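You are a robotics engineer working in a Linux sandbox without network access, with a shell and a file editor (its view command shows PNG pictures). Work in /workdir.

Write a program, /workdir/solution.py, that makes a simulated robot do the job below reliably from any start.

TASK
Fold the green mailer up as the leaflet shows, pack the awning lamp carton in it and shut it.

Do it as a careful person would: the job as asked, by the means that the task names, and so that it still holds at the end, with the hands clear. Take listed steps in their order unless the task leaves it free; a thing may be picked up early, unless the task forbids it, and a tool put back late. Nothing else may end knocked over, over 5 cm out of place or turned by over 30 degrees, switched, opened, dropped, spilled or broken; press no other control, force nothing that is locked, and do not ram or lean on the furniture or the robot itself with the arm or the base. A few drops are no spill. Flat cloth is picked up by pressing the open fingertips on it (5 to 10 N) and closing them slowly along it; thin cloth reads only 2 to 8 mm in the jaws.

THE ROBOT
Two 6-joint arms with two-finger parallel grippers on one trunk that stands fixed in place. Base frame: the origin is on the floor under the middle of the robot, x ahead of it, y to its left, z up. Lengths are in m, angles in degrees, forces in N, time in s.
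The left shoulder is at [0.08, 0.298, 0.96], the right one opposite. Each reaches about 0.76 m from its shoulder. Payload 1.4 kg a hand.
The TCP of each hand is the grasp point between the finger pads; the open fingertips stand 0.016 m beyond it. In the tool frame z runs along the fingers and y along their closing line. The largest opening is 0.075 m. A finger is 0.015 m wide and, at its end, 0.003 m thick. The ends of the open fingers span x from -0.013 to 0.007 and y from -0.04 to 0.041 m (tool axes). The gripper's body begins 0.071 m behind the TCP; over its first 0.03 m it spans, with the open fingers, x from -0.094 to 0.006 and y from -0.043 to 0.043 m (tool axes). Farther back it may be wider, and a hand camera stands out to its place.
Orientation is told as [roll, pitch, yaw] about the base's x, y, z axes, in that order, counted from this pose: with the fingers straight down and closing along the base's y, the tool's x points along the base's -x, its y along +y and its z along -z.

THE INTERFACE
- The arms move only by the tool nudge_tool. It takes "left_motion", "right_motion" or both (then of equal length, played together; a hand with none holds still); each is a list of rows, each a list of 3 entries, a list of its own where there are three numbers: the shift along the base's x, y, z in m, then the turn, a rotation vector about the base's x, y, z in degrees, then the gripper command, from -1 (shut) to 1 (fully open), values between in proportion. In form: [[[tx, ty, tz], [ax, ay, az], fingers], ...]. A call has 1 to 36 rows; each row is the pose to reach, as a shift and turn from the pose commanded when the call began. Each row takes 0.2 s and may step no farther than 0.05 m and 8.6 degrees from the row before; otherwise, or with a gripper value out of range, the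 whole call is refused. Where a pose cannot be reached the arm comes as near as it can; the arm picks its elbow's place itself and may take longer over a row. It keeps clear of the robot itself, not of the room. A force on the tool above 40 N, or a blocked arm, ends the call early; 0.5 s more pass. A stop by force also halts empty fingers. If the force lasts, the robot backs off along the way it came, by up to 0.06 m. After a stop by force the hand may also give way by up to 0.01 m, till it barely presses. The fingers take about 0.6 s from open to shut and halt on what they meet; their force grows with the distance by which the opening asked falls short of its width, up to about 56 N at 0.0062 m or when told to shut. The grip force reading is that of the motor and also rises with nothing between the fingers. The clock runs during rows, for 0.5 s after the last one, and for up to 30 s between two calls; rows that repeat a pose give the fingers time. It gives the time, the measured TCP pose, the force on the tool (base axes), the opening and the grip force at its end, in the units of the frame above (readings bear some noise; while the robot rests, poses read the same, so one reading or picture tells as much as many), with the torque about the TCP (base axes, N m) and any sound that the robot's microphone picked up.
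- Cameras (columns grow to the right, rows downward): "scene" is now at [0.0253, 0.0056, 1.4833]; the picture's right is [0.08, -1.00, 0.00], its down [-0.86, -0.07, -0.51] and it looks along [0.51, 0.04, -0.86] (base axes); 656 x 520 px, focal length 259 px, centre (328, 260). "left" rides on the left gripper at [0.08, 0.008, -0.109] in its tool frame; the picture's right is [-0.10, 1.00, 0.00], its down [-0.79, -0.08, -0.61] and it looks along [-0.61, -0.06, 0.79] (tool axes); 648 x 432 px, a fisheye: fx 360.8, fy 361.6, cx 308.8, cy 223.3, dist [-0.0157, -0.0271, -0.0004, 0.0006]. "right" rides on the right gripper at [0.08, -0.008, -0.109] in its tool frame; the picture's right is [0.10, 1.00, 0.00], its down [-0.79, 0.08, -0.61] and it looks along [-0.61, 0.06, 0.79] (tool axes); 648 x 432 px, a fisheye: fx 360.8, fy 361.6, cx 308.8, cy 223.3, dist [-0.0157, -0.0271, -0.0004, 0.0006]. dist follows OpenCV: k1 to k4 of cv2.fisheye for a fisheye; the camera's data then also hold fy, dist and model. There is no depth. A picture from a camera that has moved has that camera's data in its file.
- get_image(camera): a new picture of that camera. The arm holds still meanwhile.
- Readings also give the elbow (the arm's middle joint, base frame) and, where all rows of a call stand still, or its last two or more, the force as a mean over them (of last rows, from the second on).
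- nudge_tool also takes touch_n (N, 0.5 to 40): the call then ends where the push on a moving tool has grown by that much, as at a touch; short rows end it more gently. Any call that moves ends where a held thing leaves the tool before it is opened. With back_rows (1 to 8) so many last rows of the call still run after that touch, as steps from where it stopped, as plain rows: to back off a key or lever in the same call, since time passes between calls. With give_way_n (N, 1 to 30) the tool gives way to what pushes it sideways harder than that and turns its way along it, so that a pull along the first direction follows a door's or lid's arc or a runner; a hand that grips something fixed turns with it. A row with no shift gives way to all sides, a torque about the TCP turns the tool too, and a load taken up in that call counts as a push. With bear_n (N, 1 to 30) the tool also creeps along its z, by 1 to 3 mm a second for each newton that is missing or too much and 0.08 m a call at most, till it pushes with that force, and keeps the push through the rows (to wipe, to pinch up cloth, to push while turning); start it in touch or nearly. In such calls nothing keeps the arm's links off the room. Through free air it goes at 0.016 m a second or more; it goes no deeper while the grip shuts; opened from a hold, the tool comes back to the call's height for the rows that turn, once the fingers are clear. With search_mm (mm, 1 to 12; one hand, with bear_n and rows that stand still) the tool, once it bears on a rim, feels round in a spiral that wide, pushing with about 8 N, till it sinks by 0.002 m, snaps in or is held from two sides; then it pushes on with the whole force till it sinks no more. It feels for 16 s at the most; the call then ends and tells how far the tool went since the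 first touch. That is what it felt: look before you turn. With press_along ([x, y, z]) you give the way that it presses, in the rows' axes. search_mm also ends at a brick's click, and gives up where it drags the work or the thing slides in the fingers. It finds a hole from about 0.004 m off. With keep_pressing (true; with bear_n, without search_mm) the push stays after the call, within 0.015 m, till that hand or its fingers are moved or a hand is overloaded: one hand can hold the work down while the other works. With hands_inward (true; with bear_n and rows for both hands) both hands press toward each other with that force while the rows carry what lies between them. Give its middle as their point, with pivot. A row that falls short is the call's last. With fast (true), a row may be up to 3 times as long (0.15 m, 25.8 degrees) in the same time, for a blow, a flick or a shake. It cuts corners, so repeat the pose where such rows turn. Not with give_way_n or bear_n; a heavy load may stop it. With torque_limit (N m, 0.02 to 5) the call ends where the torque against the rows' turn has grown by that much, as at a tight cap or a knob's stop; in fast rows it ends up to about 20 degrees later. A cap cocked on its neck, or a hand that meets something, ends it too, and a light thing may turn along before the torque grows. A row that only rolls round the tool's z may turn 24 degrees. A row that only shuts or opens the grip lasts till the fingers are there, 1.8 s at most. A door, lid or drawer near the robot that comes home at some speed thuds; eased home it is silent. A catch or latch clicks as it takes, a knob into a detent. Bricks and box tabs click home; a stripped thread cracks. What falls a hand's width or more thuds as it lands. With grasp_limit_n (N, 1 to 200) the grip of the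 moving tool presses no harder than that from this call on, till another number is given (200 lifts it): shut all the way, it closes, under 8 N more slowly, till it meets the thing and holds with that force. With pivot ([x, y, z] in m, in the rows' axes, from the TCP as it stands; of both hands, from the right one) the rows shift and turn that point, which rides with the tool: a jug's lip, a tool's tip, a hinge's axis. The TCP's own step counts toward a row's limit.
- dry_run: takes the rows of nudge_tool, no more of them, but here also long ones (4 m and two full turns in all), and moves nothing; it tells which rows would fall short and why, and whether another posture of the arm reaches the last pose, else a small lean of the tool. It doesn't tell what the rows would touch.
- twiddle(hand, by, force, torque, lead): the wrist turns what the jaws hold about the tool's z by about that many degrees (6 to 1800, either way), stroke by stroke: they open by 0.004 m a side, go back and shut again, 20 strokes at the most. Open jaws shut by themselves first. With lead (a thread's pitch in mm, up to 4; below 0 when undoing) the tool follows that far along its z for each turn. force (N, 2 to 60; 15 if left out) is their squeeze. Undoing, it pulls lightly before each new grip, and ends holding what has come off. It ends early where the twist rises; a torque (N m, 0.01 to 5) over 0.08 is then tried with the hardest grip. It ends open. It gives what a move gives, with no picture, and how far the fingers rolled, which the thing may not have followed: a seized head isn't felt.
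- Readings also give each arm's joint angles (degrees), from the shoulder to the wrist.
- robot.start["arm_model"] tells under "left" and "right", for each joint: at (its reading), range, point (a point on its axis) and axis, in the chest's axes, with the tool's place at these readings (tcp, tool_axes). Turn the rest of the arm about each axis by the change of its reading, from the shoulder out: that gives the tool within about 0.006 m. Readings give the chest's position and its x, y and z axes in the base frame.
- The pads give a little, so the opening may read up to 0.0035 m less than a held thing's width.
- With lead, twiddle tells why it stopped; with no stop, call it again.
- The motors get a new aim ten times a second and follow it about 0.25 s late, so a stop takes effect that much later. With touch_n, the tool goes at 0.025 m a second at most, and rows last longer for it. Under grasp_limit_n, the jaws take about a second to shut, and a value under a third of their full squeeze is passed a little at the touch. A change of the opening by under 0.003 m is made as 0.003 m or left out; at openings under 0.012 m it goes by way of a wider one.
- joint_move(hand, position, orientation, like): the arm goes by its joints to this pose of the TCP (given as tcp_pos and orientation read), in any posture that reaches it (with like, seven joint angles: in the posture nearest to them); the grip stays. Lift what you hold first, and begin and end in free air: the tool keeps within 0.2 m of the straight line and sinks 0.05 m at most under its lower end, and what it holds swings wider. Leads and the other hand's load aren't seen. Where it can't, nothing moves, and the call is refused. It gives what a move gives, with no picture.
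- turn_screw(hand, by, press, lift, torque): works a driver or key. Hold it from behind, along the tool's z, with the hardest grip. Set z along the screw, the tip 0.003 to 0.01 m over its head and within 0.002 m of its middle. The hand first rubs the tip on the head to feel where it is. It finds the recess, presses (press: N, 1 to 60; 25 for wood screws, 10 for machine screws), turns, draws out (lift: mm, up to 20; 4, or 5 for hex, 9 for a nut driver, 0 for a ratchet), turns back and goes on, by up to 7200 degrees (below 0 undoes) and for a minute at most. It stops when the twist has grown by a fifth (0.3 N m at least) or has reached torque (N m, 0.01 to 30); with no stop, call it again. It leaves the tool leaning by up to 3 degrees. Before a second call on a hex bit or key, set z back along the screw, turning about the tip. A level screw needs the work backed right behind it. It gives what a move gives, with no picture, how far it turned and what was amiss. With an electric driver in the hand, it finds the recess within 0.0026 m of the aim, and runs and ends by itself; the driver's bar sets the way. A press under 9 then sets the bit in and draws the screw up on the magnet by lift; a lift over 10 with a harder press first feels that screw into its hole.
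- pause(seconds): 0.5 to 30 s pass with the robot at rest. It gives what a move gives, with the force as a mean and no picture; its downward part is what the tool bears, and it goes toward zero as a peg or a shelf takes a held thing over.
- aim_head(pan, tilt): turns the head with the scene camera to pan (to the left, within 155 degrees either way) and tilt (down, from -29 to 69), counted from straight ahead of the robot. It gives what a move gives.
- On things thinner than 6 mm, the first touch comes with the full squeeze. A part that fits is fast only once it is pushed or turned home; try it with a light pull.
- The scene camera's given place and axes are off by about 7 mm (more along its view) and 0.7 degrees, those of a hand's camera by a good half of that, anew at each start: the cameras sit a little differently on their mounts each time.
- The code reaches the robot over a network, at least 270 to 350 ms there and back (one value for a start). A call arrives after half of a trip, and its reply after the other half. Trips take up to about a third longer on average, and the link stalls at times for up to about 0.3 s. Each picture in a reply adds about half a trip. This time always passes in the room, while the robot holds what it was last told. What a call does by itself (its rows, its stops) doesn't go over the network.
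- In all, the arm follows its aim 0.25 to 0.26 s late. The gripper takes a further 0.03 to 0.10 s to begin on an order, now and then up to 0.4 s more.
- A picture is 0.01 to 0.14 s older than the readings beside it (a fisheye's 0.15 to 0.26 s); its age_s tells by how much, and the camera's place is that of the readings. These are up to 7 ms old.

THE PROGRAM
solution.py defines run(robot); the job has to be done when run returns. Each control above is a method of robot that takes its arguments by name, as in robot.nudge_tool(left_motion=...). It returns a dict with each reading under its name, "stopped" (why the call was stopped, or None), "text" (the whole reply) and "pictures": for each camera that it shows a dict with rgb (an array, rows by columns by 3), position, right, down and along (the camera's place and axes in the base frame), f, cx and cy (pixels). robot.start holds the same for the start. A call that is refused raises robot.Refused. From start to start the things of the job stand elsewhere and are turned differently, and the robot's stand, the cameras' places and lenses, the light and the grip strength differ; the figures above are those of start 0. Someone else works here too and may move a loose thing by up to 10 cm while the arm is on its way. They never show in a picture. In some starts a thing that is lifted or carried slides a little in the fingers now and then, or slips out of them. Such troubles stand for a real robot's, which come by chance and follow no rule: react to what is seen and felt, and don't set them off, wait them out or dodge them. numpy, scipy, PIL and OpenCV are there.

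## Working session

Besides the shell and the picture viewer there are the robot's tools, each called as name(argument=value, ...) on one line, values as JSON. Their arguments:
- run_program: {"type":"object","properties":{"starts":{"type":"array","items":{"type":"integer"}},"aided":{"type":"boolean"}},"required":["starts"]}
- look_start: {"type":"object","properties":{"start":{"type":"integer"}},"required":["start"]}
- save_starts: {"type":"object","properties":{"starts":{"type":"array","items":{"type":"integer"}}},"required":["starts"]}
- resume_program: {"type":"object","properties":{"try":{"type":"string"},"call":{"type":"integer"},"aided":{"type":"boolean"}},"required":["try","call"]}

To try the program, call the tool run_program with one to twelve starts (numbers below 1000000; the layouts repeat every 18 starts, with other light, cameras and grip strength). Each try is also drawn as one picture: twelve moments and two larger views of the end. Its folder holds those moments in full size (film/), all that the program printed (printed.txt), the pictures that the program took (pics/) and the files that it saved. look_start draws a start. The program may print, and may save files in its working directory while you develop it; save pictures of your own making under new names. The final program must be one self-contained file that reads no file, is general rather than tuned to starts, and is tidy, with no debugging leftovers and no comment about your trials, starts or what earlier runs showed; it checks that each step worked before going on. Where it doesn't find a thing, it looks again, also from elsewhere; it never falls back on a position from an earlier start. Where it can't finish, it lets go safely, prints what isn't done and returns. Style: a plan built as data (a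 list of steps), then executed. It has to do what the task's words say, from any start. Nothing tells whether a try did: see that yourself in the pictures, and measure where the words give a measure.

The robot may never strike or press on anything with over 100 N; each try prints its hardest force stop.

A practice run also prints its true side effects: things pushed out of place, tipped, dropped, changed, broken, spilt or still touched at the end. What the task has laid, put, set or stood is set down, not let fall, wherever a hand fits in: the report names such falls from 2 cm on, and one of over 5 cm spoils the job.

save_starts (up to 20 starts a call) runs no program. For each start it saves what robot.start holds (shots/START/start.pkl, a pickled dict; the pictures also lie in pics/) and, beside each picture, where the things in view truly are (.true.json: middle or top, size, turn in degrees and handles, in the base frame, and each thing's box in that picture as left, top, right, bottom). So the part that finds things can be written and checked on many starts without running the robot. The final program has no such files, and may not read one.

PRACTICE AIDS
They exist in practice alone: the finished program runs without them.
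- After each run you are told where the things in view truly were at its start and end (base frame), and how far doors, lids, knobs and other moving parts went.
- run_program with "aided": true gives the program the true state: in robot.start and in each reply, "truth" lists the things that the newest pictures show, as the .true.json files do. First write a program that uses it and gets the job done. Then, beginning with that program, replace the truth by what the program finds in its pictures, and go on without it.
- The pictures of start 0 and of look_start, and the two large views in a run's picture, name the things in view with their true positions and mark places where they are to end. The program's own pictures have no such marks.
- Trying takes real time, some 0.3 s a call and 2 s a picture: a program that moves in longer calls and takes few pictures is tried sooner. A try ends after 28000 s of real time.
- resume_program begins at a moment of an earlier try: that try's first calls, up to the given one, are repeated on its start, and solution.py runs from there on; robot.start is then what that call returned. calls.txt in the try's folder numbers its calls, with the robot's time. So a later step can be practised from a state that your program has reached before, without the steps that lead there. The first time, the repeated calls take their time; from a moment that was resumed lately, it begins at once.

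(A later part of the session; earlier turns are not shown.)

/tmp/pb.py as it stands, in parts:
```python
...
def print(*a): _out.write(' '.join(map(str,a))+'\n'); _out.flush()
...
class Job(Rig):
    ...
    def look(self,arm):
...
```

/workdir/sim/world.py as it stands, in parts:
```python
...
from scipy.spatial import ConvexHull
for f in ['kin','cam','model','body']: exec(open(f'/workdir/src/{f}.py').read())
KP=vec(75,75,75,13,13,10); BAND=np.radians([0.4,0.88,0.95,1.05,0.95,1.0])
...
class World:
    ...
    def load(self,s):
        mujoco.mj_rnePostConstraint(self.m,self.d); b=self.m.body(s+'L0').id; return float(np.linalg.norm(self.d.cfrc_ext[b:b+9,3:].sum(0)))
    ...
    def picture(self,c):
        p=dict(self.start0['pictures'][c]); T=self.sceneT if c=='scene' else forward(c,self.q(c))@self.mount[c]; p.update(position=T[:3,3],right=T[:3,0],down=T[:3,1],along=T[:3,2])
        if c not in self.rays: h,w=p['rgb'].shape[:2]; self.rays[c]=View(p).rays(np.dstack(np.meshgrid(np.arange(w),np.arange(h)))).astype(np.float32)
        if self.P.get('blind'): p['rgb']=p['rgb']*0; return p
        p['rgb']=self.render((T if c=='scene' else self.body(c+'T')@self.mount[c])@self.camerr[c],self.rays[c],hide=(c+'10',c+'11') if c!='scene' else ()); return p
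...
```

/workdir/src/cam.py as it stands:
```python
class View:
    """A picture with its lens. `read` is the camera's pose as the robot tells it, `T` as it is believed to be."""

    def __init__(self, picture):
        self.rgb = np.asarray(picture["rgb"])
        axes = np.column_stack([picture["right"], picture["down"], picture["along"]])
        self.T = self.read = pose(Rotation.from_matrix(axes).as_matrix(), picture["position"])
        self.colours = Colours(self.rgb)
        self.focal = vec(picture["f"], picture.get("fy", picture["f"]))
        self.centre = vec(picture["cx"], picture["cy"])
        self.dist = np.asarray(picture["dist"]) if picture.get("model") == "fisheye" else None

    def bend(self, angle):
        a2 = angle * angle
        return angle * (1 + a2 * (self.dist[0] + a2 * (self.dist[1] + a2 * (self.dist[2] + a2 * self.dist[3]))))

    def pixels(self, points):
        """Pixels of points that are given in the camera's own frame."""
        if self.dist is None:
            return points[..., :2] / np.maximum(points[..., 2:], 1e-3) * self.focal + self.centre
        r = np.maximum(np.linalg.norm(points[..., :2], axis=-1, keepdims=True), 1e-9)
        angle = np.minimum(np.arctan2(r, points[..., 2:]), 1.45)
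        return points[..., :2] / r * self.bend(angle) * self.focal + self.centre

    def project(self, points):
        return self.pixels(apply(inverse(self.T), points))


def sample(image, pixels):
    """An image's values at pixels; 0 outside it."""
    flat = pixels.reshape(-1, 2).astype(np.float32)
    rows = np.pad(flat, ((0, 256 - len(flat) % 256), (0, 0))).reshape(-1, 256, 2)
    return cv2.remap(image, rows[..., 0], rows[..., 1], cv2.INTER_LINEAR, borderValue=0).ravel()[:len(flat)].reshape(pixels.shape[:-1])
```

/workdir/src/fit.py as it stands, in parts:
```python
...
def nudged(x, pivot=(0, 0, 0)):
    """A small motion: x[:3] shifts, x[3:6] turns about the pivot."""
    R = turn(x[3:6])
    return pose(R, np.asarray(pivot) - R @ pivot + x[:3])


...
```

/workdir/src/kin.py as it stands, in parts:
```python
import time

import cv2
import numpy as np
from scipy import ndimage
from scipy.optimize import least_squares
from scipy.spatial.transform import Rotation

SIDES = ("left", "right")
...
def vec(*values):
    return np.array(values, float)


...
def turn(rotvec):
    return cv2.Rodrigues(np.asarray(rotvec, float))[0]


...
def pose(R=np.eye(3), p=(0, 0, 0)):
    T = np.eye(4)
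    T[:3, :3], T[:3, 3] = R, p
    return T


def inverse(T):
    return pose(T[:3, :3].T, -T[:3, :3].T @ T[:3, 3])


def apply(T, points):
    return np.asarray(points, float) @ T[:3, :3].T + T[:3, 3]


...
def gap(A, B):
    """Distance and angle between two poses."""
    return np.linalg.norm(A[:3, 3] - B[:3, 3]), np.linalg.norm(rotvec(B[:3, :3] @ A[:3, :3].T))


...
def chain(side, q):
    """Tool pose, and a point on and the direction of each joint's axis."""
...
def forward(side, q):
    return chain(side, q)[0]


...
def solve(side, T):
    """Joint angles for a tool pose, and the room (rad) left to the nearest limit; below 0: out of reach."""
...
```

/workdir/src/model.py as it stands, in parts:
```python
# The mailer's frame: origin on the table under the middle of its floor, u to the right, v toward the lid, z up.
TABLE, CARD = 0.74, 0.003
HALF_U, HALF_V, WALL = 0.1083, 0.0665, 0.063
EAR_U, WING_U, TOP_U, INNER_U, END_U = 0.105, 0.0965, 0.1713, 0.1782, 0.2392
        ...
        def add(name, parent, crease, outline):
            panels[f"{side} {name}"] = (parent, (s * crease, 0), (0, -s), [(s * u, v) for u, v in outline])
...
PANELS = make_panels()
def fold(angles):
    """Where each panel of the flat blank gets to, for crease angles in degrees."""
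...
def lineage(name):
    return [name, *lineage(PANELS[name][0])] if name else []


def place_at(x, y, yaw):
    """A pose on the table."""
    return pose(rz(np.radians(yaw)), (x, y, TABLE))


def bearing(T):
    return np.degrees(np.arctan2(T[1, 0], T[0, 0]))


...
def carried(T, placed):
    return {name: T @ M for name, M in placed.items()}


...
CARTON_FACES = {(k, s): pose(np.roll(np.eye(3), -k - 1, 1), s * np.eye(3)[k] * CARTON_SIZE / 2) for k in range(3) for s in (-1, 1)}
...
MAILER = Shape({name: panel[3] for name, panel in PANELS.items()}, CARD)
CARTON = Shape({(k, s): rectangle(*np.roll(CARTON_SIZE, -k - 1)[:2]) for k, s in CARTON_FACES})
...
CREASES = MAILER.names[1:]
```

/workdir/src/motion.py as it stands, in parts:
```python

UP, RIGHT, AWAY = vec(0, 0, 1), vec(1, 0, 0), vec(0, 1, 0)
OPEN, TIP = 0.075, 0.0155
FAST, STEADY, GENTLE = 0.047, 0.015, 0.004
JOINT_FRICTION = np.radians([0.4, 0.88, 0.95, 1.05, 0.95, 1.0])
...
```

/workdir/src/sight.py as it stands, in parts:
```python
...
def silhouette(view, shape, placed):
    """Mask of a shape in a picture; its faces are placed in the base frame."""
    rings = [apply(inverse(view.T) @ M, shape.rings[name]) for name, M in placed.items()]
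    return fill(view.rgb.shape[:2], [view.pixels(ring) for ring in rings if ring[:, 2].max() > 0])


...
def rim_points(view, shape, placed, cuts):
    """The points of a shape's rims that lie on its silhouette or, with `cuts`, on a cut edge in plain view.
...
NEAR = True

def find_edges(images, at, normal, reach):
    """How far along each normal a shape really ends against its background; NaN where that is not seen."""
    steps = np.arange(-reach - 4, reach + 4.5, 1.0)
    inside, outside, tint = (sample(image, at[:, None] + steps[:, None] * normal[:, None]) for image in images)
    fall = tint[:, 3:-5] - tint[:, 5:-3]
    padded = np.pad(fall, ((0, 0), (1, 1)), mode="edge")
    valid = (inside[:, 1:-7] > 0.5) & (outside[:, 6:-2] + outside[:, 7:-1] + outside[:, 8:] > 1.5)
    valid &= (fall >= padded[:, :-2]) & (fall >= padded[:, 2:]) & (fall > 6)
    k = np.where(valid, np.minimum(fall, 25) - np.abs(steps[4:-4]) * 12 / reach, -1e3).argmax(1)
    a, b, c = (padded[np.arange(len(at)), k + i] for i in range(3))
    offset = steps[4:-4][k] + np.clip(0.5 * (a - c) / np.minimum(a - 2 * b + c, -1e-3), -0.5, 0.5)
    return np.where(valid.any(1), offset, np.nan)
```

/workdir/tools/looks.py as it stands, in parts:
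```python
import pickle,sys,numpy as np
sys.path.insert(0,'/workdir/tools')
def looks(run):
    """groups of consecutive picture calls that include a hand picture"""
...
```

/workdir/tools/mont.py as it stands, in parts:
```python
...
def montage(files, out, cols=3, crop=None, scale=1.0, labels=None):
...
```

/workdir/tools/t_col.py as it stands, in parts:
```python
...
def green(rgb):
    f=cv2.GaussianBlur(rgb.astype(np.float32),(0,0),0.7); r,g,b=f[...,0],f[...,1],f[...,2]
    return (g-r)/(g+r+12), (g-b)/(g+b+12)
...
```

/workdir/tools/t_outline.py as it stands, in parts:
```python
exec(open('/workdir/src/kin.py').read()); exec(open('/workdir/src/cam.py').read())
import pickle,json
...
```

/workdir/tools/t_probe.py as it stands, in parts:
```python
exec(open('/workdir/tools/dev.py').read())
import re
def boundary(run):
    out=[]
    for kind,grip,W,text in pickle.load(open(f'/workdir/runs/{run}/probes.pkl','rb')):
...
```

View /workdir/out/m.png

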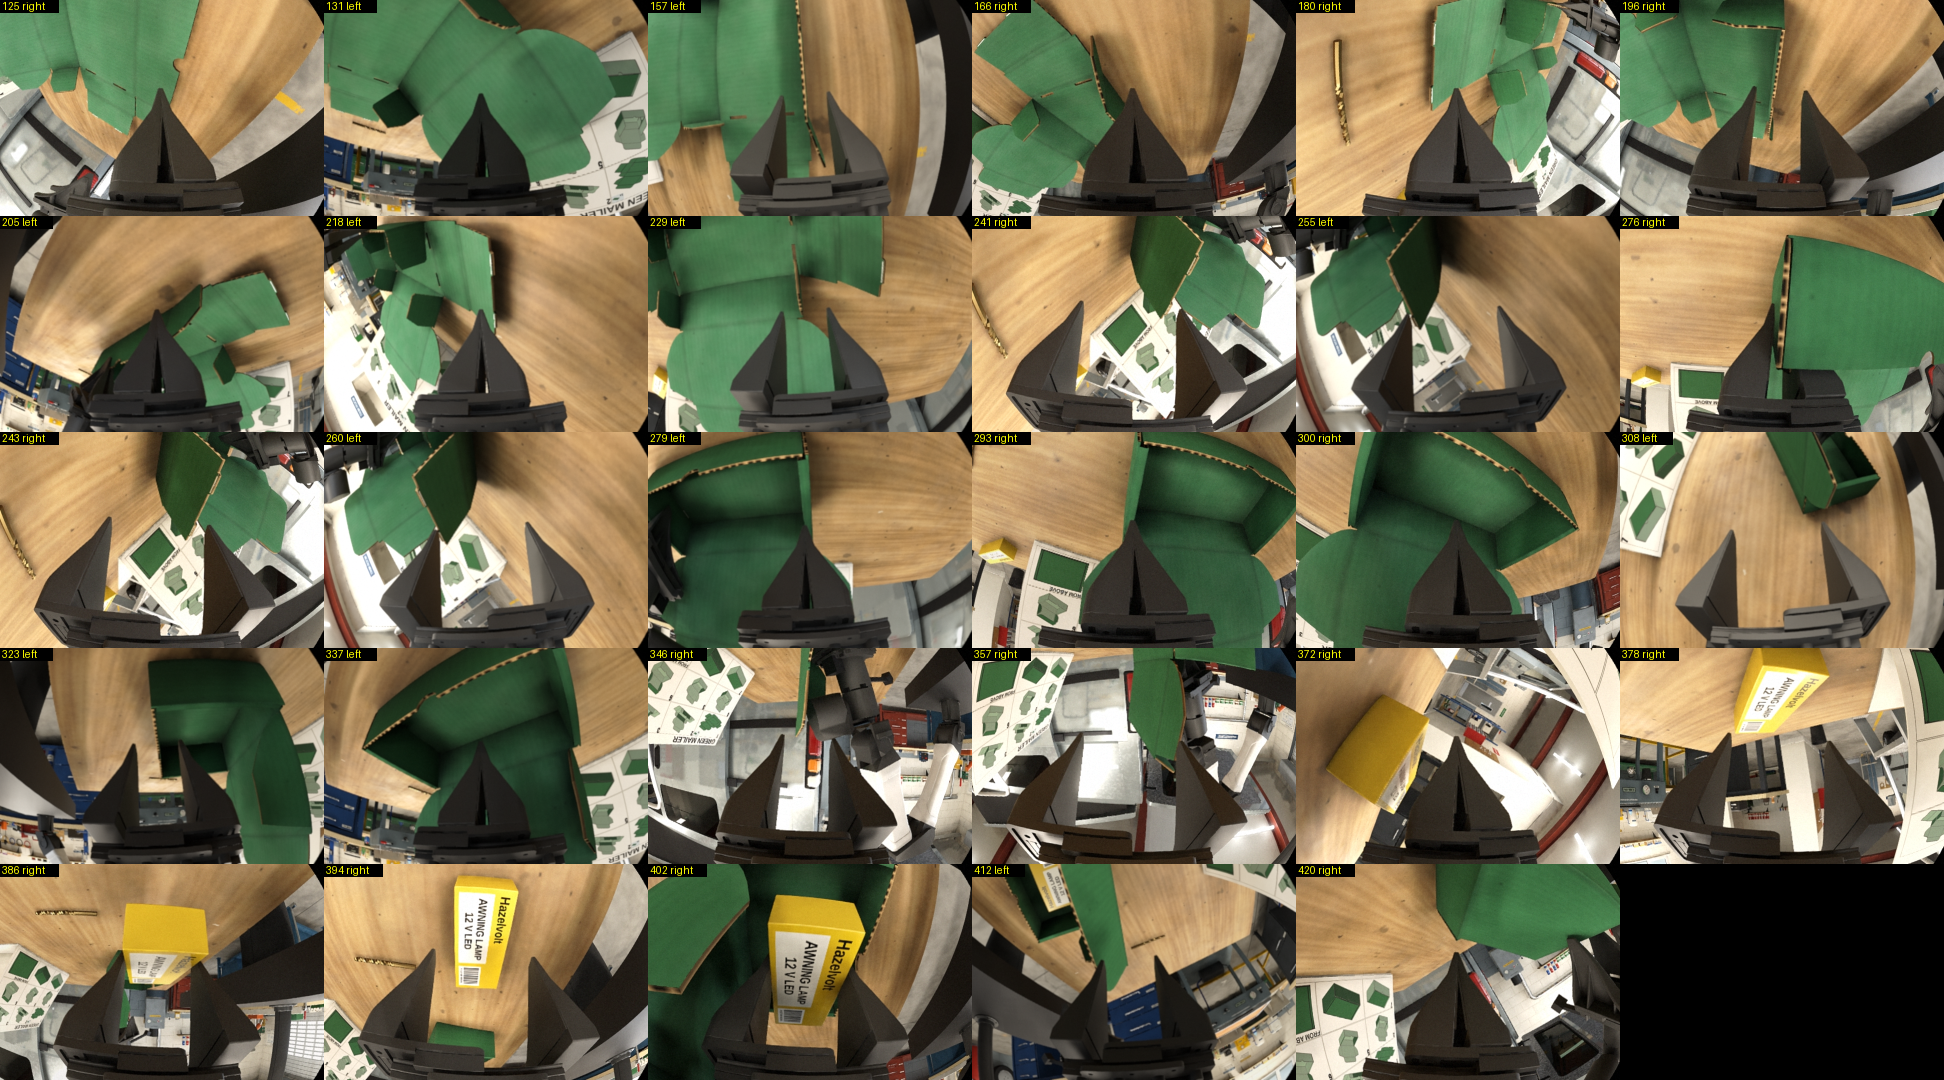

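```bash
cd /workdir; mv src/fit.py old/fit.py
python3 - <<'E'
import re
p='/workdir/src/kin.py'; s=open(p).read()
s=s.replace('''def inverse(T):''','''def nudged(x):
    """A small motion: a shift, then a rotation vector."""
    return pose(turn(x[3:]), x[:3])


def inverse(T):''')
s=s.replace("import time\n\nimport cv2","import re\n\nimport cv2").replace("from scipy.optimize import least_squares\n","")
open(p,'w').write(s)
p='/workdir/src/sight.py'; s=open(p).read()
a=s.index('def find_edges')
s=s[:a]+'''def find_edges(images, at, normal, reach):
    """How far along each normal, within its reach, a shape really ends against its background; NaN where that is not seen."""
    steps = np.arange(-np.ceil(reach.max()) - 4, np.ceil(reach.max()) + 4.5)
    inside, outside, tint = (sample(image, at[:, None] + steps[:, None] * normal[:, None]) for image in images)
    fall, share = tint[:, 3:-5] - tint[:, 5:-3], np.abs(steps[4:-4]) / reach[:, None]
    padded = np.pad(fall, ((0, 0), (1, 1)), mode="edge")
    valid = (inside[:, 1:-7] > 0.5) & (outside[:, 6:-2] + outside[:, 7:-1] + outside[:, 8:] > 1.5)
    valid &= (fall >= padded[:, :-2]) & (fall >= padded[:, 2:]) & (fall > 6) & (share <= 1)
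    k = np.where(valid, np.minimum(fall, 25) - 12 * share, -1e3).argmax(1)
    a, b, c = (padded[np.arange(len(at)), k + i] for i in range(3))
    offset = steps[4:-4][k] + np.clip(0.5 * (a - c) / np.minimum(a - 2 * b + c, -1e-3), -0.5, 0.5)
    return np.where(valid.any(1), offset, np.nan)
'''
open(p,'w').write(s)
E
cat > src/belief.py <<'E'


# The places of the unknowns: the mailer's and the carton's poses, the error of the head's camera, each arm's steady
# joint errors and those that pass with its posture, and the crease angles.
MAILER_AT, CARTON_AT, HEAD_AT = np.arange(3), np.arange(3, 6), np.arange(6, 12)
JOINTS_AT = {side: 12 + 12 * k + np.arange(12).reshape(2, 6) for k, side in enumerate(SIDES)}
CREASE_AT = {name: 36 + k for k, name in enumerate(CREASES)}
STEADY_ERROR, PASSING_ERROR = np.radians([1.5, 1.5, 1.5, 3, 3, 3.5]), np.radians([0.3, 0.4, 0.4, 0.7, 0.7, 0.7])
MOVED_BY = np.array([[name in lineage(face) for name in CREASES] for face in MAILER.names])


def spins(points, axes):
    """Turns about axes through points, as twists."""
    return np.hstack([axes, np.cross(points, axes)])


def slides(directions):
    return np.hstack([0 * directions, directions])


class Belief:
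    """What is believed about the things and the robot's errors. A Kalman filter fits it to the edges in the pictures."""

    def __init__(self):
        self.x = np.zeros(36 + len(CREASES))
        self.P = np.diag(np.r_[[1e-3] * 6, 0.007, 0.007, 0.012, [0.014] * 3, np.tile(np.r_[STEADY_ERROR, PASSING_ERROR], 2), [0.01] * len(CREASES)] ** 2)
        self.lying, self.postures, self.ranges = None, {}, {}

    def mailer(self):
        return place_at(*self.x[:2], np.degrees(self.x[2]))

    def carton(self):
        return place_at(*self.x[3:5], np.degrees(self.x[5])) @ self.lying

    def angles(self):
        return {name: np.degrees(self.x[k]) for name, k in CREASE_AT.items()}

    def offset(self, side):
        return self.x[JOINTS_AT[side]].sum(0)

    def doubt(self, at, spread):
        self.P[at, at] += np.square(spread)

    def put(self, at, T, spread=0.01):
        """The mailer or the carton is expected at a pose."""
        self.x[at] = *T[:2, 3], np.radians(bearing(T))
        self.doubt(at, spread * vec(1, 1, 7))
        if at is CARTON_AT:
            self.lying = inverse(place_at(*T[:2, 3], bearing(T))) @ T

    def bend(self, name, angle, spread=10):
        """A crease is expected at an angle, but may have stayed anywhere on its way there."""
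        before = self.ranges.get(name, [self.angles()[name]])
        self.ranges[name] = min(*before, angle - 2 * spread), max(*before, angle + 2 * spread)
        self.x[CREASE_AT[name]] = np.radians(angle)
        self.doubt(CREASE_AT[name], np.radians(spread))

    def loosen(self):
        """Allows for what a touch may have done since the last look."""
        self.doubt(MAILER_AT, (0.005, 0.005, 0.025))
        self.doubt(CARTON_AT, (0.003, 0.003, 0.03))
        for name, angle in self.angles().items():
            self.doubt(CREASE_AT[name], np.radians(3 if abs(angle) > 4 and "top" not in name else 0.5))

    def repose(self, side, joints):
        """The passing errors fade as an arm changes its posture."""
        kept, at = np.exp(-np.linalg.norm(joints - self.postures.get(side, joints)) / 0.7), JOINTS_AT[side][1]
        self.postures[side] = joints
        self.x[at] *= kept
        self.P[at] *= kept
        self.P[:, at] *= kept
        self.doubt(at, PASSING_ERROR * np.sqrt(1.05 - kept ** 2))

    def set_camera(self, view):
        """Puts a view's camera where it is believed to be; gives the unknowns that move it, and their twists."""
        if view.side is None:
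            view.T = view.read @ nudged(self.x[HEAD_AT])
            return HEAD_AT, np.vstack([slides(view.T[:3, :3].T), spins(view.T[:3, 3], view.T[:3, :3].T)])
        tool, points, axes = chain(view.side, view.joints + self.offset(view.side))
        view.T = tool @ view.mount
        return JOINTS_AT[view.side].ravel(), np.tile(spins(points, axes), (2, 1))

    def things(self):
        """Each shape with its placed faces, the unknowns that move it, their twists, and which of them move each face."""
        def on_table(T):
            return np.vstack([slides(np.eye(3)[:2]), spins(T[:3, 3], UP)])

        placed = carried(self.mailer(), fold(self.angles()))
        hinges = [spins(apply(placed[name], (*PANELS[name][1], CARD / 2)), placed[name][:3, :2] @ PANELS[name][2]) for name in CREASES]
        yield (MAILER, placed, [*MAILER_AT, *CREASE_AT.values()], np.vstack([on_table(self.mailer()), hinges]),
               np.hstack([np.ones((len(placed), 3)), MOVED_BY]))
        if self.lying is not None:
            yield CARTON, carried(self.carton(), CARTON_FACES), CARTON_AT, on_table(self.carton()), np.ones((6, 3))

    def edges(self, view, shrink, cuts):
        """The edges found in a picture: how the unknowns move them, how far off they lie, their noise and their reach."""
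        camera_at, camera_twists = self.set_camera(view)
        found = []
        for shape, placed, at, twists, moved in self.things():
            faces, points, pixels, normal = rim_points(view, shape, placed, cuts)
            slope = np.column_stack([np.sum((view.project(points + 1e-4 * d) - pixels) * normal, 1) / 1e-4 for d in np.eye(3)])
            wrench, J = np.hstack([np.cross(points, slope), slope]), np.zeros((len(points), len(self.x)))
            J[:, at], J[:, camera_at] = wrench @ twists.T * moved[faces], -wrench @ camera_twists.T
            noise = np.hypot(0.5, 0.0007 * np.linalg.norm(slope, axis=1))
            reach = np.maximum(2 * noise + 1.5, shrink * np.minimum(2.5 * np.sqrt(np.sum(J @ self.P * J, 1)), 60))
            offset = find_edges(view.colours.edges[shape], pixels, normal, reach) if len(points) else noise
            found.append([column[~np.isnan(offset)] for column in (J, offset, noise, reach)])
        return map(np.concatenate, zip(*found))

    def absorb(self, view):
        """Fits the unknowns to a picture, looking for the edges ever nearer; gives the number of edge points that agree."""
        prior, weighing = self.x, np.linalg.inv(self.P)
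        for shrink in (1, 0.7, 0.4, 0.2, 0.1, 0):
            J, offset, noise, reach = self.edges(view, shrink, view.side is not None and shrink < 0.5)
            step = np.zeros(len(prior))
            for width in (1, 0.6, 0.4):
                width = np.maximum(width * reach, 2 * noise)
                weight = 0.15 / np.hypot(noise, 0.15 * width) ** 2 / (1 + ((offset - J @ step) / width) ** 2) ** 2
                known = weighing + J.T @ (J * weight[:, None])
                step = np.linalg.solve(known, J.T @ (weight * offset) + weighing @ (prior - self.x))
            self.x = self.x + step
        self.P = np.linalg.inv(known)
        self.set_camera(view)
        return int(np.sum(np.abs(offset - J @ step) < 2 * noise))

    def scan(self, views):
        """Tries the creases that were bent over their ranges, for the angles at which the mailer best covers the green."""
        for view in views:
            self.set_camera(view)
        for name in [name for name in CREASES if name in self.ranges]:
            angles, (low, high) = self.angles(), self.ranges.pop(name)
            trials = np.r_[angles[name], np.arange(max(low, -30), high + 3, 6)]
            spot = apply(self.mailer() @ fold(angles)[name], MAILER.rings[name].mean(0))
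            scores = -2e-6 * np.abs(trials - angles[name])
            for view in views:
                pixel_area = np.sum((spot - view.T[:3, 3]) ** 2) / view.focal.prod()
                scores += [pixel_area * np.vdot(view.colours.evidence[MAILER], silhouette(
                    view, MAILER, carried(self.mailer(), fold({**angles, name: a})))) for a in trials]
            self.x[CREASE_AT[name]] = np.radians(trials[scores.argmax()])
E
python3 - <<'E'
p='/workdir/src/cam.py'; s=open(p).read()
s=s.replace('''    """A picture with its lens. `read` is the camera's pose as the robot tells it, `T` as it is believed to be."""

    def __init__(self, picture):
        self.rgb = np.asarray(picture["rgb"])
''','''    """A picture with its lens. `read` is the camera's pose as the robot tells it, `T` as it is believed to be.
    A hand's picture also has that arm's side and joint readings, and the camera's pose on the hand."""

    def __init__(self, picture, side=None, joints=None, mount=None):
        self.rgb, self.side, self.joints, self.mount = np.asarray(picture["rgb"]), side, joints, mount
''')
open(p,'w').write(s)
p='/workdir/src/motion.py'; s=open(p).read()
s=s.replace("UP, RIGHT, AWAY = vec(0, 0, 1), vec(1, 0, 0), vec(0, 1, 0)\n","")
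open(p,'w').write(s)
p='/workdir/src/model.py'; s=open(p).read()
s=s.replace("TABLE, CARD = 0.74, 0.003\n","UP, RIGHT, AWAY = vec(0, 0, 1), vec(1, 0, 0), vec(0, 1, 0)\nTABLE, CARD = 0.74, 0.003\n")
open(p,'w').write(s)
E
cat > tools/tb.py <<'E'
# replays logged real looks through the Belief, with simulated prediction errors
import pickle,sys,time,copy
for f in ['kin','cam','model','body','sight','belief','mount']: exec(open(f'/workdir/src/{f}.py').read())
sys.path.insert(0,'/workdir/tools'); from looks import looks; from mont import montage
np.set_printoptions(precision=1,suppress=True,linewidth=200)
O=dict(a.split('=') for a in sys.argv[1:]); NEAR=bool(int(O.get('near',1))); rng=np.random.default_rng(int(O.get('seed',0)))
AB={n:''.join(w[0] for w in n.split()).upper() if ' ' in n else n for n in PANELS}
def draw(V,b):
    im=V.rgb.copy()
    for shape,placed,*_ in b.things():
        _,_,px,n=rim_points(V,shape,placed,True)
        for p in px: cv2.circle(im,(int(round(p[0]*4)),int(round(p[1]*4))),6 if V.side else 2,(255,0,255),-1,shift=2)
    return cv2.resize(im,(432,288),interpolation=cv2.INTER_AREA) if V.side else cv2.resize(im[130:310,200:470],(432,288))
K=[(r,k) for r in ('035_start25','041_start25') for k in looks(r) if not (r[:3]=='035' and k['e']['call']>237)]
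S={r:pickle.load(open(f'/workdir/runs/{r}/log.pkl','rb'))['states'] for r in ('035_start25','041_start25')}
b=Belief(); last=None; ims=[]; E=[]; A=[]; headread=None
for r,k in K:
    e=k['e']; st=pickle.loads(S[r][e['call']]); s=k['own']; q=st[s]['joints']; box=e['box']; ang=e['angles']; C=st['carton']; held=st[s]['load'] is not None
    views=[View(k['pics']['scene']),View(k['pics'][s],s,q,st[s]['mount'])]; t=time.process_time()
    if last is None:
        b.put(MAILER_AT,box,.02); b.put(CARTON_AT,C,.02)
        for n in CREASES: b.x[CREASE_AT[n]]=np.radians(ang[n])
        for a in SIDES: b.x[JOINTS_AT[a][0]]=e['offset'][a]*float(O.get('init',1))
    else:
        if gap(box,last[0])[0]>.02 or gap(box,last[0])[1]>.08: b.put(MAILER_AT,b.mailer()@inverse(last[0])@box@nudged(rng.normal(0,1,6)*(.007,.007,0,0,0,.04)))
        if held: b.lying=None
        elif gap(C,last[2])[0]>.01: b.put(CARTON_AT,C@nudged(rng.normal(0,1,6)*(.007,.007,0,0,0,.04)))
        for n in CREASES:
            if abs(ang[n]-last[1][n])>8: b.bend(n,ang[n]+rng.normal(0,8 if ang[n]>25 and not(n[-3:] in('top','ner','ter') and ang[s+' top']>50) else 3))
    last=(box,dict(ang),C); b.loosen(); b.repose(s,q); b.scan(views); n=[b.absorb(V) for V in views]; t=time.process_time()-t
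    tip=lambda B,off: apply(inverse(B)@forward(s,q+off),(0,0,.0155)); d=(tip(b.mailer(),b.offset(s))-tip(box,st[s]['offset']))*1e3
    da={n:b.angles()[n]-ang[n] for n in CREASES}; E.append(d); A.append(list(da.values()))
    if 'q' not in O: print(e['call'],s[0],n,'box',(b.x[:2]-box[:2,3])*1e3,round(bearing(inverse(box)@b.mailer()),1),'tip',d,'' if held else (b.x[3:5]-C[:2,3])*1e3,' '.join(f'{AB[n]}{ang[n]:.0f}{v:+.0f}' for n,v in da.items() if abs(v)>4),f'{t:.1f}s')
    if str(e['call']) in O.get('show','').split(','): ims+=[draw(V,b) for V in views]
print('tip rms',np.sqrt(np.mean(np.square(E),0)),'angles rms',{AB[n]:round(float(v),1) for n,v in zip(CREASES,np.sqrt(np.mean(np.square(A),0)))},'head',b.x[HEAD_AT]*1e3)
if ims: montage(ims,'/workdir/out/m.png',cols=4)
E
python3 tools/tb.py; python3 tools/tb.py q=1 near=0
```

```text
125 r [367, 155] box [ 0.9 -1.9] 0.1 tip [-1.   0.9  1.3] [ 2.  -5.6]  0.1s
131 l [364, 150] box [-2.3 -0.7] 0.3 tip [ 0.4  0.6 -0.1] [-0.1 -2.9]  0.2s
157 l [393, 130] box [-0.6  1. ] -0.3 tip [ 2.3 -0.4  2.6] [ 1.2 -2.2]  0.2s
166 r [329, 249] box [-1.  -0.5] 0.1 tip [-0.5  1.   0.9] [ 1.6 -2.8]  0.2s
180 r [406, 243] box [-2.8 -3.5] 0.1 tip [-2.3  0.6  0.9] [ 1.1 -4.9]  0.2s
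196 r [403, 190] box [-2.9 -3.5] 0.1 tip [ 0.6  3.6 -0.2] [ 0.6 -4.9]  0.2s
205 l [336, 220] box [-3.7  0.2] 0.1 tip [ 2.   0.7 -0.8] [-0.1 -2.2] front81-5 0.2s
218 l [386, 283] box [-3.8  0.3] 0.2 tip [1.7 1.  1.7] [-0.5 -1.5] front81-6 LFE92+10 0.2s
229 l [365, 134] box [-4.   0.4] 0.2 tip [ 3.3 -0.7  1.7] [-0.9 -0.9] front81-7 LFE92+10 0.2s
243 r [379, 170] box [-3.4 -0.7] 0.5 tip [ 1.2 -1.7 -0.7] [-1.8 -0.6] front89+14 LFE92+9 0.2s
260 l [372, 178] box [-3.6  0.6] -0.2 tip [ 0.9  1.5 -0.1] [-1.6 -1.2] front89+16 LFE92+10 RFE90+5 RO90+12 RT79-13 0.3s
279 l [322, 158] box [-2.8  1.6] -0.3 tip [ 0.7 -0.9 -1. ] [-1.5 -1. ] LFE90-8 LT80-6 RFE90+5 RO90+12 RT79-13 0.4s
293 r [414, 388] box [-3.4  0.5] 0.2 tip [ 0.9  1.2 -0.5] [-0.5  0.1] LFE90-10 RFE90-5 RBE90-6 RT79-8 0.2s
300 r [415, 239] box [-2.6  1.1] 0.1 tip [ 0.3 -0.2  0.1] [-0.6  0.1] LFE90-9 RFE90-8 RBE90-9 RT86-17 RI93+6 0.1s
308 l [476, 131] box [-2.6  0.4] 0.2 tip [ 0.8 -0.1  2.6] [-0.6  0.5] front89-4 LFE90-8 LBE90-8 LI86+12 RFE90-9 RBE90-9 RT86-17 RI93+6 0.1s
323 l [352, 177] box [-4.2  1.9] -0.0 tip [-1.  -0.8 -0.3] [-0.2  2.7] LFE90-9 LBE90-8 LT94+4 LI86+10 RFE90-9 RBE90-9 RT86-15 RI93+10 0.2s
337 l [321, 296] box [-3.7  1.5] -0.4 tip [-0.4 -0.5 -0.4] [0.  3.6] LFE90-10 LBE90-8 LI86+15 RFE90-6 RBE90-6 RT86-21 RI93+17 0.2s
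346 r [341, 134] box [-3.5  1.2] -0.2 tip [-1.3  2.4 -2.3] [0.5 4.6] LFE90-12 LBE90-8 LI86+16 RFE90-5 RBE90-4 RT86-22 RI93+18 0.1s
357 r [423, 103] box [-3.5  0.9] 0.1 tip [-3.9  3.1 -0.6] [-0.9  2.4] back89-5 lid-9+8 flap54-14 LFE90-12 LBE90-9 LI86+16 LW103-4 RFE90-4 RBE90-4 RT86-22 RI93+17 0.2s
372 r [439, 64] box [-3.   1.4] 0.2 tip [-4.1 -1.5 -4.8] [0.3 3.1] lid-8+7 flap48-13 LFE90-12 LBE90-12 LI86+17 RT86-22 RI93+17 0.2s
378 r [477, 123] box [-3.   1.2] 0.2 tip [-0.1 -0.2 -6.2] [0.9 3.2] lid-8+7 flap48-14 LFE90-12 LBE90-12 LI86+18 RT86-22 RI93+17 0.1s
386 r [407, 120] box [-3.1  1.3] 0.3 tip [-1.   1.2 -1.7]  lid-8+7 flap48-14 LFE90-13 LBE90-12 LT94-5 LI86+20 RT86-22 RI93+17 RW103+14 0.1s
394 r [473, 324] box [-3.   1.9] 0.3 tip [0.5 2.3 1.2] [1.2 1. ] lid-8+7 flap48-15 LFE90-12 LBE90-12 LT94-6 LI86+21 RT86-21 RI93+18 RW103+15 0.2s
402 r [235, 42] box [-2.7  2.3] 0.4 tip [-0.6  0.7 -0.3]  lid-8+7 flap48-15 LFE90-12 LBE90-12 LT94-6 LI86+21 RT86-21 RI93+18 RW103+15 0.1s
412 l [463, 136] box [-2.5  1.5] 0.3 tip [  2.9  -6.  -16.2] [-34.7  13. ] front90-10 lid-8+8 flap48-12 LFE90-9 LBE90-12 LT94-8 LI86+22 RFE90-5 RT86-21 RI93+18 RW103+18 0.1s
420 r [279, 166] box [-2.3  1.7] -0.1 tip [-3.1 -0.2 -0.5] [-34.7  13. ] front90-9 LFE90-10 LBE90-12 LT94-8 LI86+23 RFE90-5 RT86-21 RI93+18 RW103+19 0.2s
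tip rms [1.8 1.8 3.7] angles rms {'front': 5.4, 'back': 1.2, 'lid': 3.7, 'flap': 7.3, 'LFE': 9.0, 'LBE': 7.4, 'LO': 0.5, 'LT': 3.6, 'LI': 12.2, 'LW': 1.9, 'RFE': 4.5, 'RBE': 4.1, 'RO': 3.6, 'RT': 14.9, 'RI': 11.4, 'RW': 7.3} head [  1.3   2.9  -6.8  -7.9 -11.3 -11.6]
tip rms [1.8 1.8 3.2] angles rms {'front': 5.7, 'back': 1.5, 'lid': 4.3, 'flap': 5.0, 'LFE': 6.5, 'LBE': 6.2, 'LO': 0.5, 'LT': 10.9, 'LI': 19.2, 'LW': 4.0, 'RFE': 3.9, 'RBE': 4.0, 'RO': 2.8, 'RT': 15.1, 'RI': 10.5, 'RW': 7.4} head [  3.4   2.1  -8.   -8.  -13.  -11.2]
```

```bash
cd /workdir; python3 - <<'E'
p='/workdir/src/belief.py'; s=open(p).read()
s=s.replace('''        for name, angle in self.angles().items():
            self.doubt(CREASE_AT[name], np.radians(3 if abs(angle) > 4 and "top" not in name else 0.5))
''','''        for name, angle in self.angles().items():
            self.doubt(CREASE_AT[name], np.radians(2 if abs(angle) > 4 and name not in self.fixed else 0.1))
''').replace('''        self.lying, self.postures, self.ranges = None, {}, {}
''','''        self.lying, self.postures, self.ranges, self.fixed = None, {}, {}, set()
''').replace('''    def loosen(self):''','''    def fix(self, name, angle):
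        """A crease is held at an angle by the other panels."""
        k = CREASE_AT[name]
        self.x[k], self.P[k], self.P[:, k], self.P[k, k] = np.radians(angle), 0, 0, 1e-5
        self.fixed.add(name)
        self.ranges.pop(name, None)

    def loosen(self):''')
open(p,'w').write(s)
p='/workdir/tools/tb.py'; s=open(p).read()
s=s.replace("elif gap(C,last[2])[0]>.01:","elif gap(C,last[2])[0]>.01 or b.lying is None:")
s=s.replace("    last=(box","""    for a in SIDES:
        if ang[a+' top']>70:
            for n in ('front','back',a+' front ear',a+' back ear',a+' outer',a+' top',a+' inner'): b.fix(n,90)
    last=(box""")
open(p,'w').write(s)
E
python3 tools/tb.py show=205,243,346,357,412,308 | tail -17
```

```text
260 l [367, 163] box [-3.5  0.7] -0.1 tip [ 2.3  1.9 -0. ] [-1.3 -0.5] LFE92+8 RT79+11 RI101-11 0.1s
279 l [308, 174] box [-3.7  2.2] -0.2 tip [ 0.1 -0.3 -0.3] [-1.6  0.4] LT80+10 LI100-10 RT79+11 RI101-11 0.1s
293 r [389, 385] box [-4.2  0.8] 0.1 tip [ 1.1  2.1 -0.7] [-1.6  0.7] LI86+4 RT79+11 RI100-10 0.2s
300 r [387, 236] box [-3.4  0.7] 0.1 tip [ 0.   0.2 -0. ] [-1.6 -0.3] LI86+4 0.1s
308 l [437, 120] box [-3.5 -0.2] 0.1 tip [0.7 0.1 1.7] [-1.5 -0. ] LI86+4 0.1s
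323 l [328, 160] box [-5.   1.9] -0.1 tip [-0.1 -0.5 -0.8] [-1.3  2.4] LI86+4 0.2s
337 l [310, 273] box [-4.7  0.8] -0.4 tip [-0.5  0.  -0.4] [-1.1  3. ] LI86+4 RT86+4 0.2s
346 r [327, 133] box [-4.4  0.6] -0.2 tip [-1.9  2.6 -2.7] [-0.8  4.2] LI86+4 RT86+4 0.1s
357 r [360, 30] box [-4.2  0. ] 0.1 tip [-5.9  0.3 -1.2] [-2.4  1.6] lid-9+7 flap54-36 LI86+4 RT86+4 0.2s
372 r [353, 68] box [-3.5  0.9] -0.0 tip [-6.  -0.7 -4.6] [0.1 3.1] lid-8+6 flap48-30 LI86+4 RT86+4 0.2s
378 r [456, 121] box [-3.6  0.8] 0.1 tip [-1.2 -0.  -6.1] [0.2 3.1] lid-8+6 flap48-17 LI86+4 LW103+4 RT86+4 0.1s
386 r [385, 119] box [-3.4  1. ] 0.3 tip [-1.5  1.4 -1.4]  lid-8+6 flap48-15 LI86+4 LW103+4 RT86+4 RW103+17 0.1s
394 r [449, 316] box [-3.5  1.2] 0.2 tip [-0.5  2.5  1.2] [0.6 1.1] lid-8+6 flap48-15 LI86+4 LW103+4 RT86+4 RW103+17 0.2s
402 r [222, 41] box [-3.4  1.6] 0.3 tip [-2.1  1.8 -1.6]  lid-8+6 flap48-15 LI86+4 LW103+4 RT86+4 RW103+17 0.1s
412 l [440, 65] box [-2.8  0.9] 0.1 tip [ 1.8 -0.2 -8.4] [-35.6  12.8] lid-8+6 flap48-15 LI86+4 LW103+4 RT86+4 RW103+17 0.1s
420 r [289, 163] box [-3.7  1.1] -0.2 tip [-5.7 -0.2 -0.6] [-35.7  12.8] LI86+4 LW103+4 RT86+4 RW103+17 0.2s
tip rms [2.4 1.4 2.5] angles rms {'front': 3.9, 'back': 0.7, 'lid': 3.3, 'flap': 11.5, 'LFE': 3.1, 'LBE': 0.4, 'LO': 0.4, 'LT': 3.3, 'LI': 3.7, 'LW': 2.2, 'RFE': 1.0, 'RBE': 0.5, 'RO': 0.5, 'RT': 4.7, 'RI': 4.4, 'RW': 7.5} head [  1.1   5.5  -6.3  -5.7 -11.  -11. ]
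```

View /workdir/out/m.png

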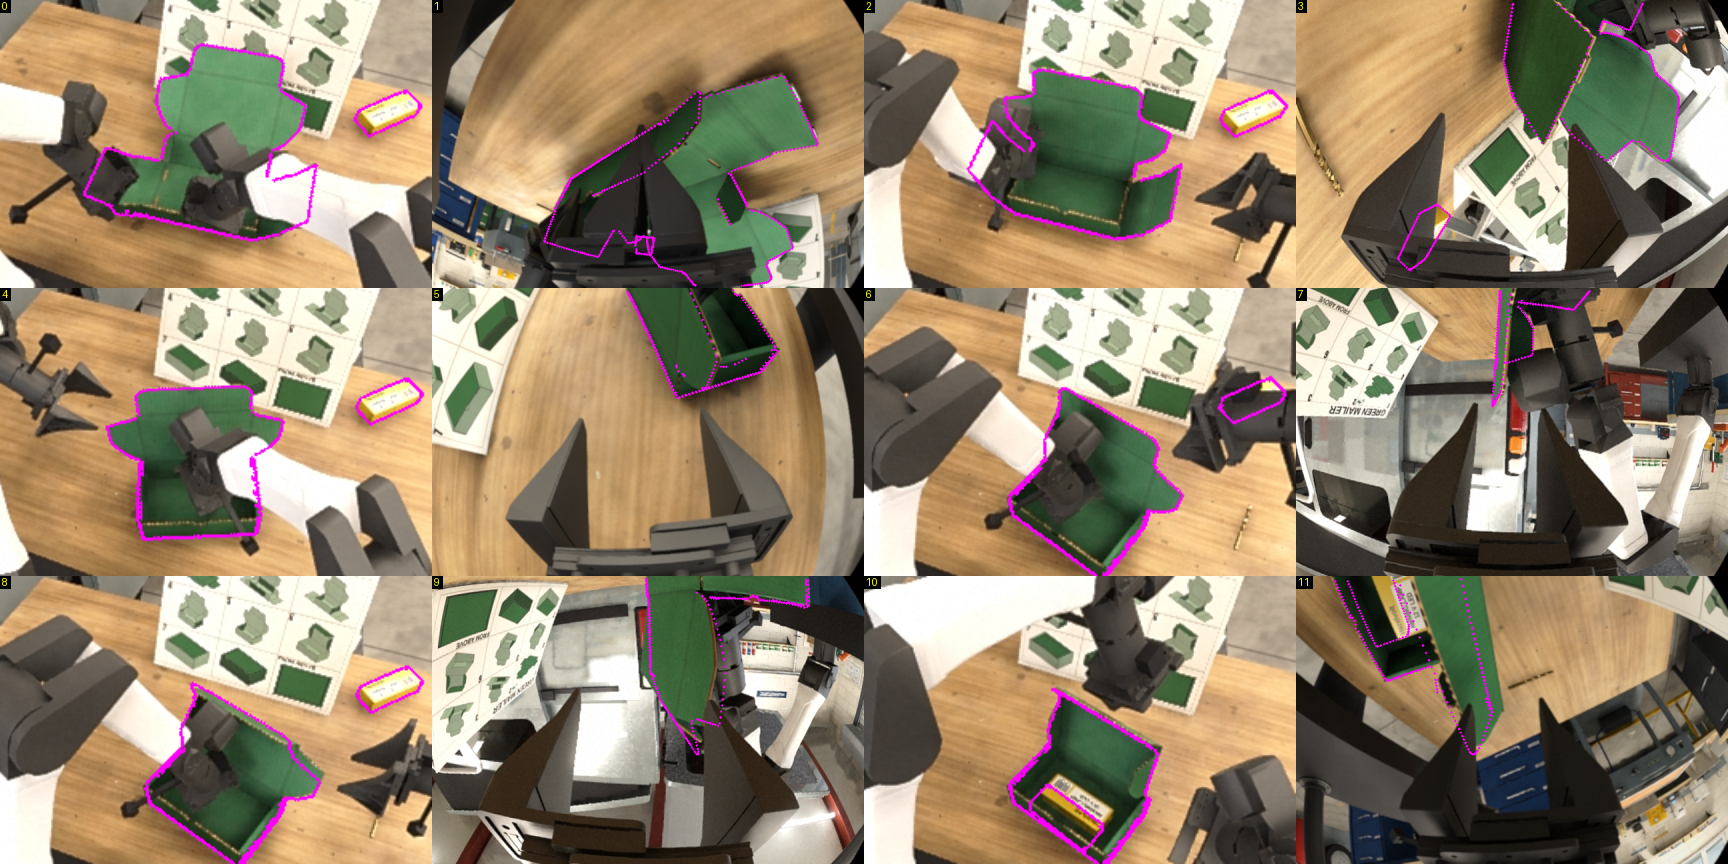

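```bash
cd /workdir; cat > /tmp/z.py <<'E'
import sys; sys.argv=['x','q=1']
src=open('/workdir/tools/tb.py').read()
src=src.replace("    if str(e['call']) in","""    if e['call'] in (357,394):
        V=views[0]; b2=copy.deepcopy(b); b2.x[:2]=b.x[:2]
        for n_ in CREASES: b2.x[CREASE_AT[n_]]=np.radians(ang[n_])
        c=V.project(apply(b.mailer(),(0,.07,.19))).astype(int); x0,y0=c[0]-60,c[1]-40; Z=5
        crop=lambda im: cv2.resize(np.ascontiguousarray(im[y0:y0+90,x0:x0+120]),None,fx=Z,fy=Z,interpolation=cv2.INTER_NEAREST)
        im=crop(V.rgb); _,_,px,n_=rim_points(V,MAILER,next(b2.things())[1],False)
        for p in px: cv2.circle(im,(int((p[0]-x0+.5)*Z),int((p[1]-y0+.5)*Z)),1,(255,0,255),-1)
        ims+=[im,crop(np.uint8(np.dstack([V.colours.edges[MAILER][1],V.colours.edges[MAILER][0],V.colours.wood])*255))]
    if str(e['call']) in""").replace("cols=4","cols=2")
exec(src)
E
python3 /tmp/z.py >/dev/null
```

```text
(no output)
```

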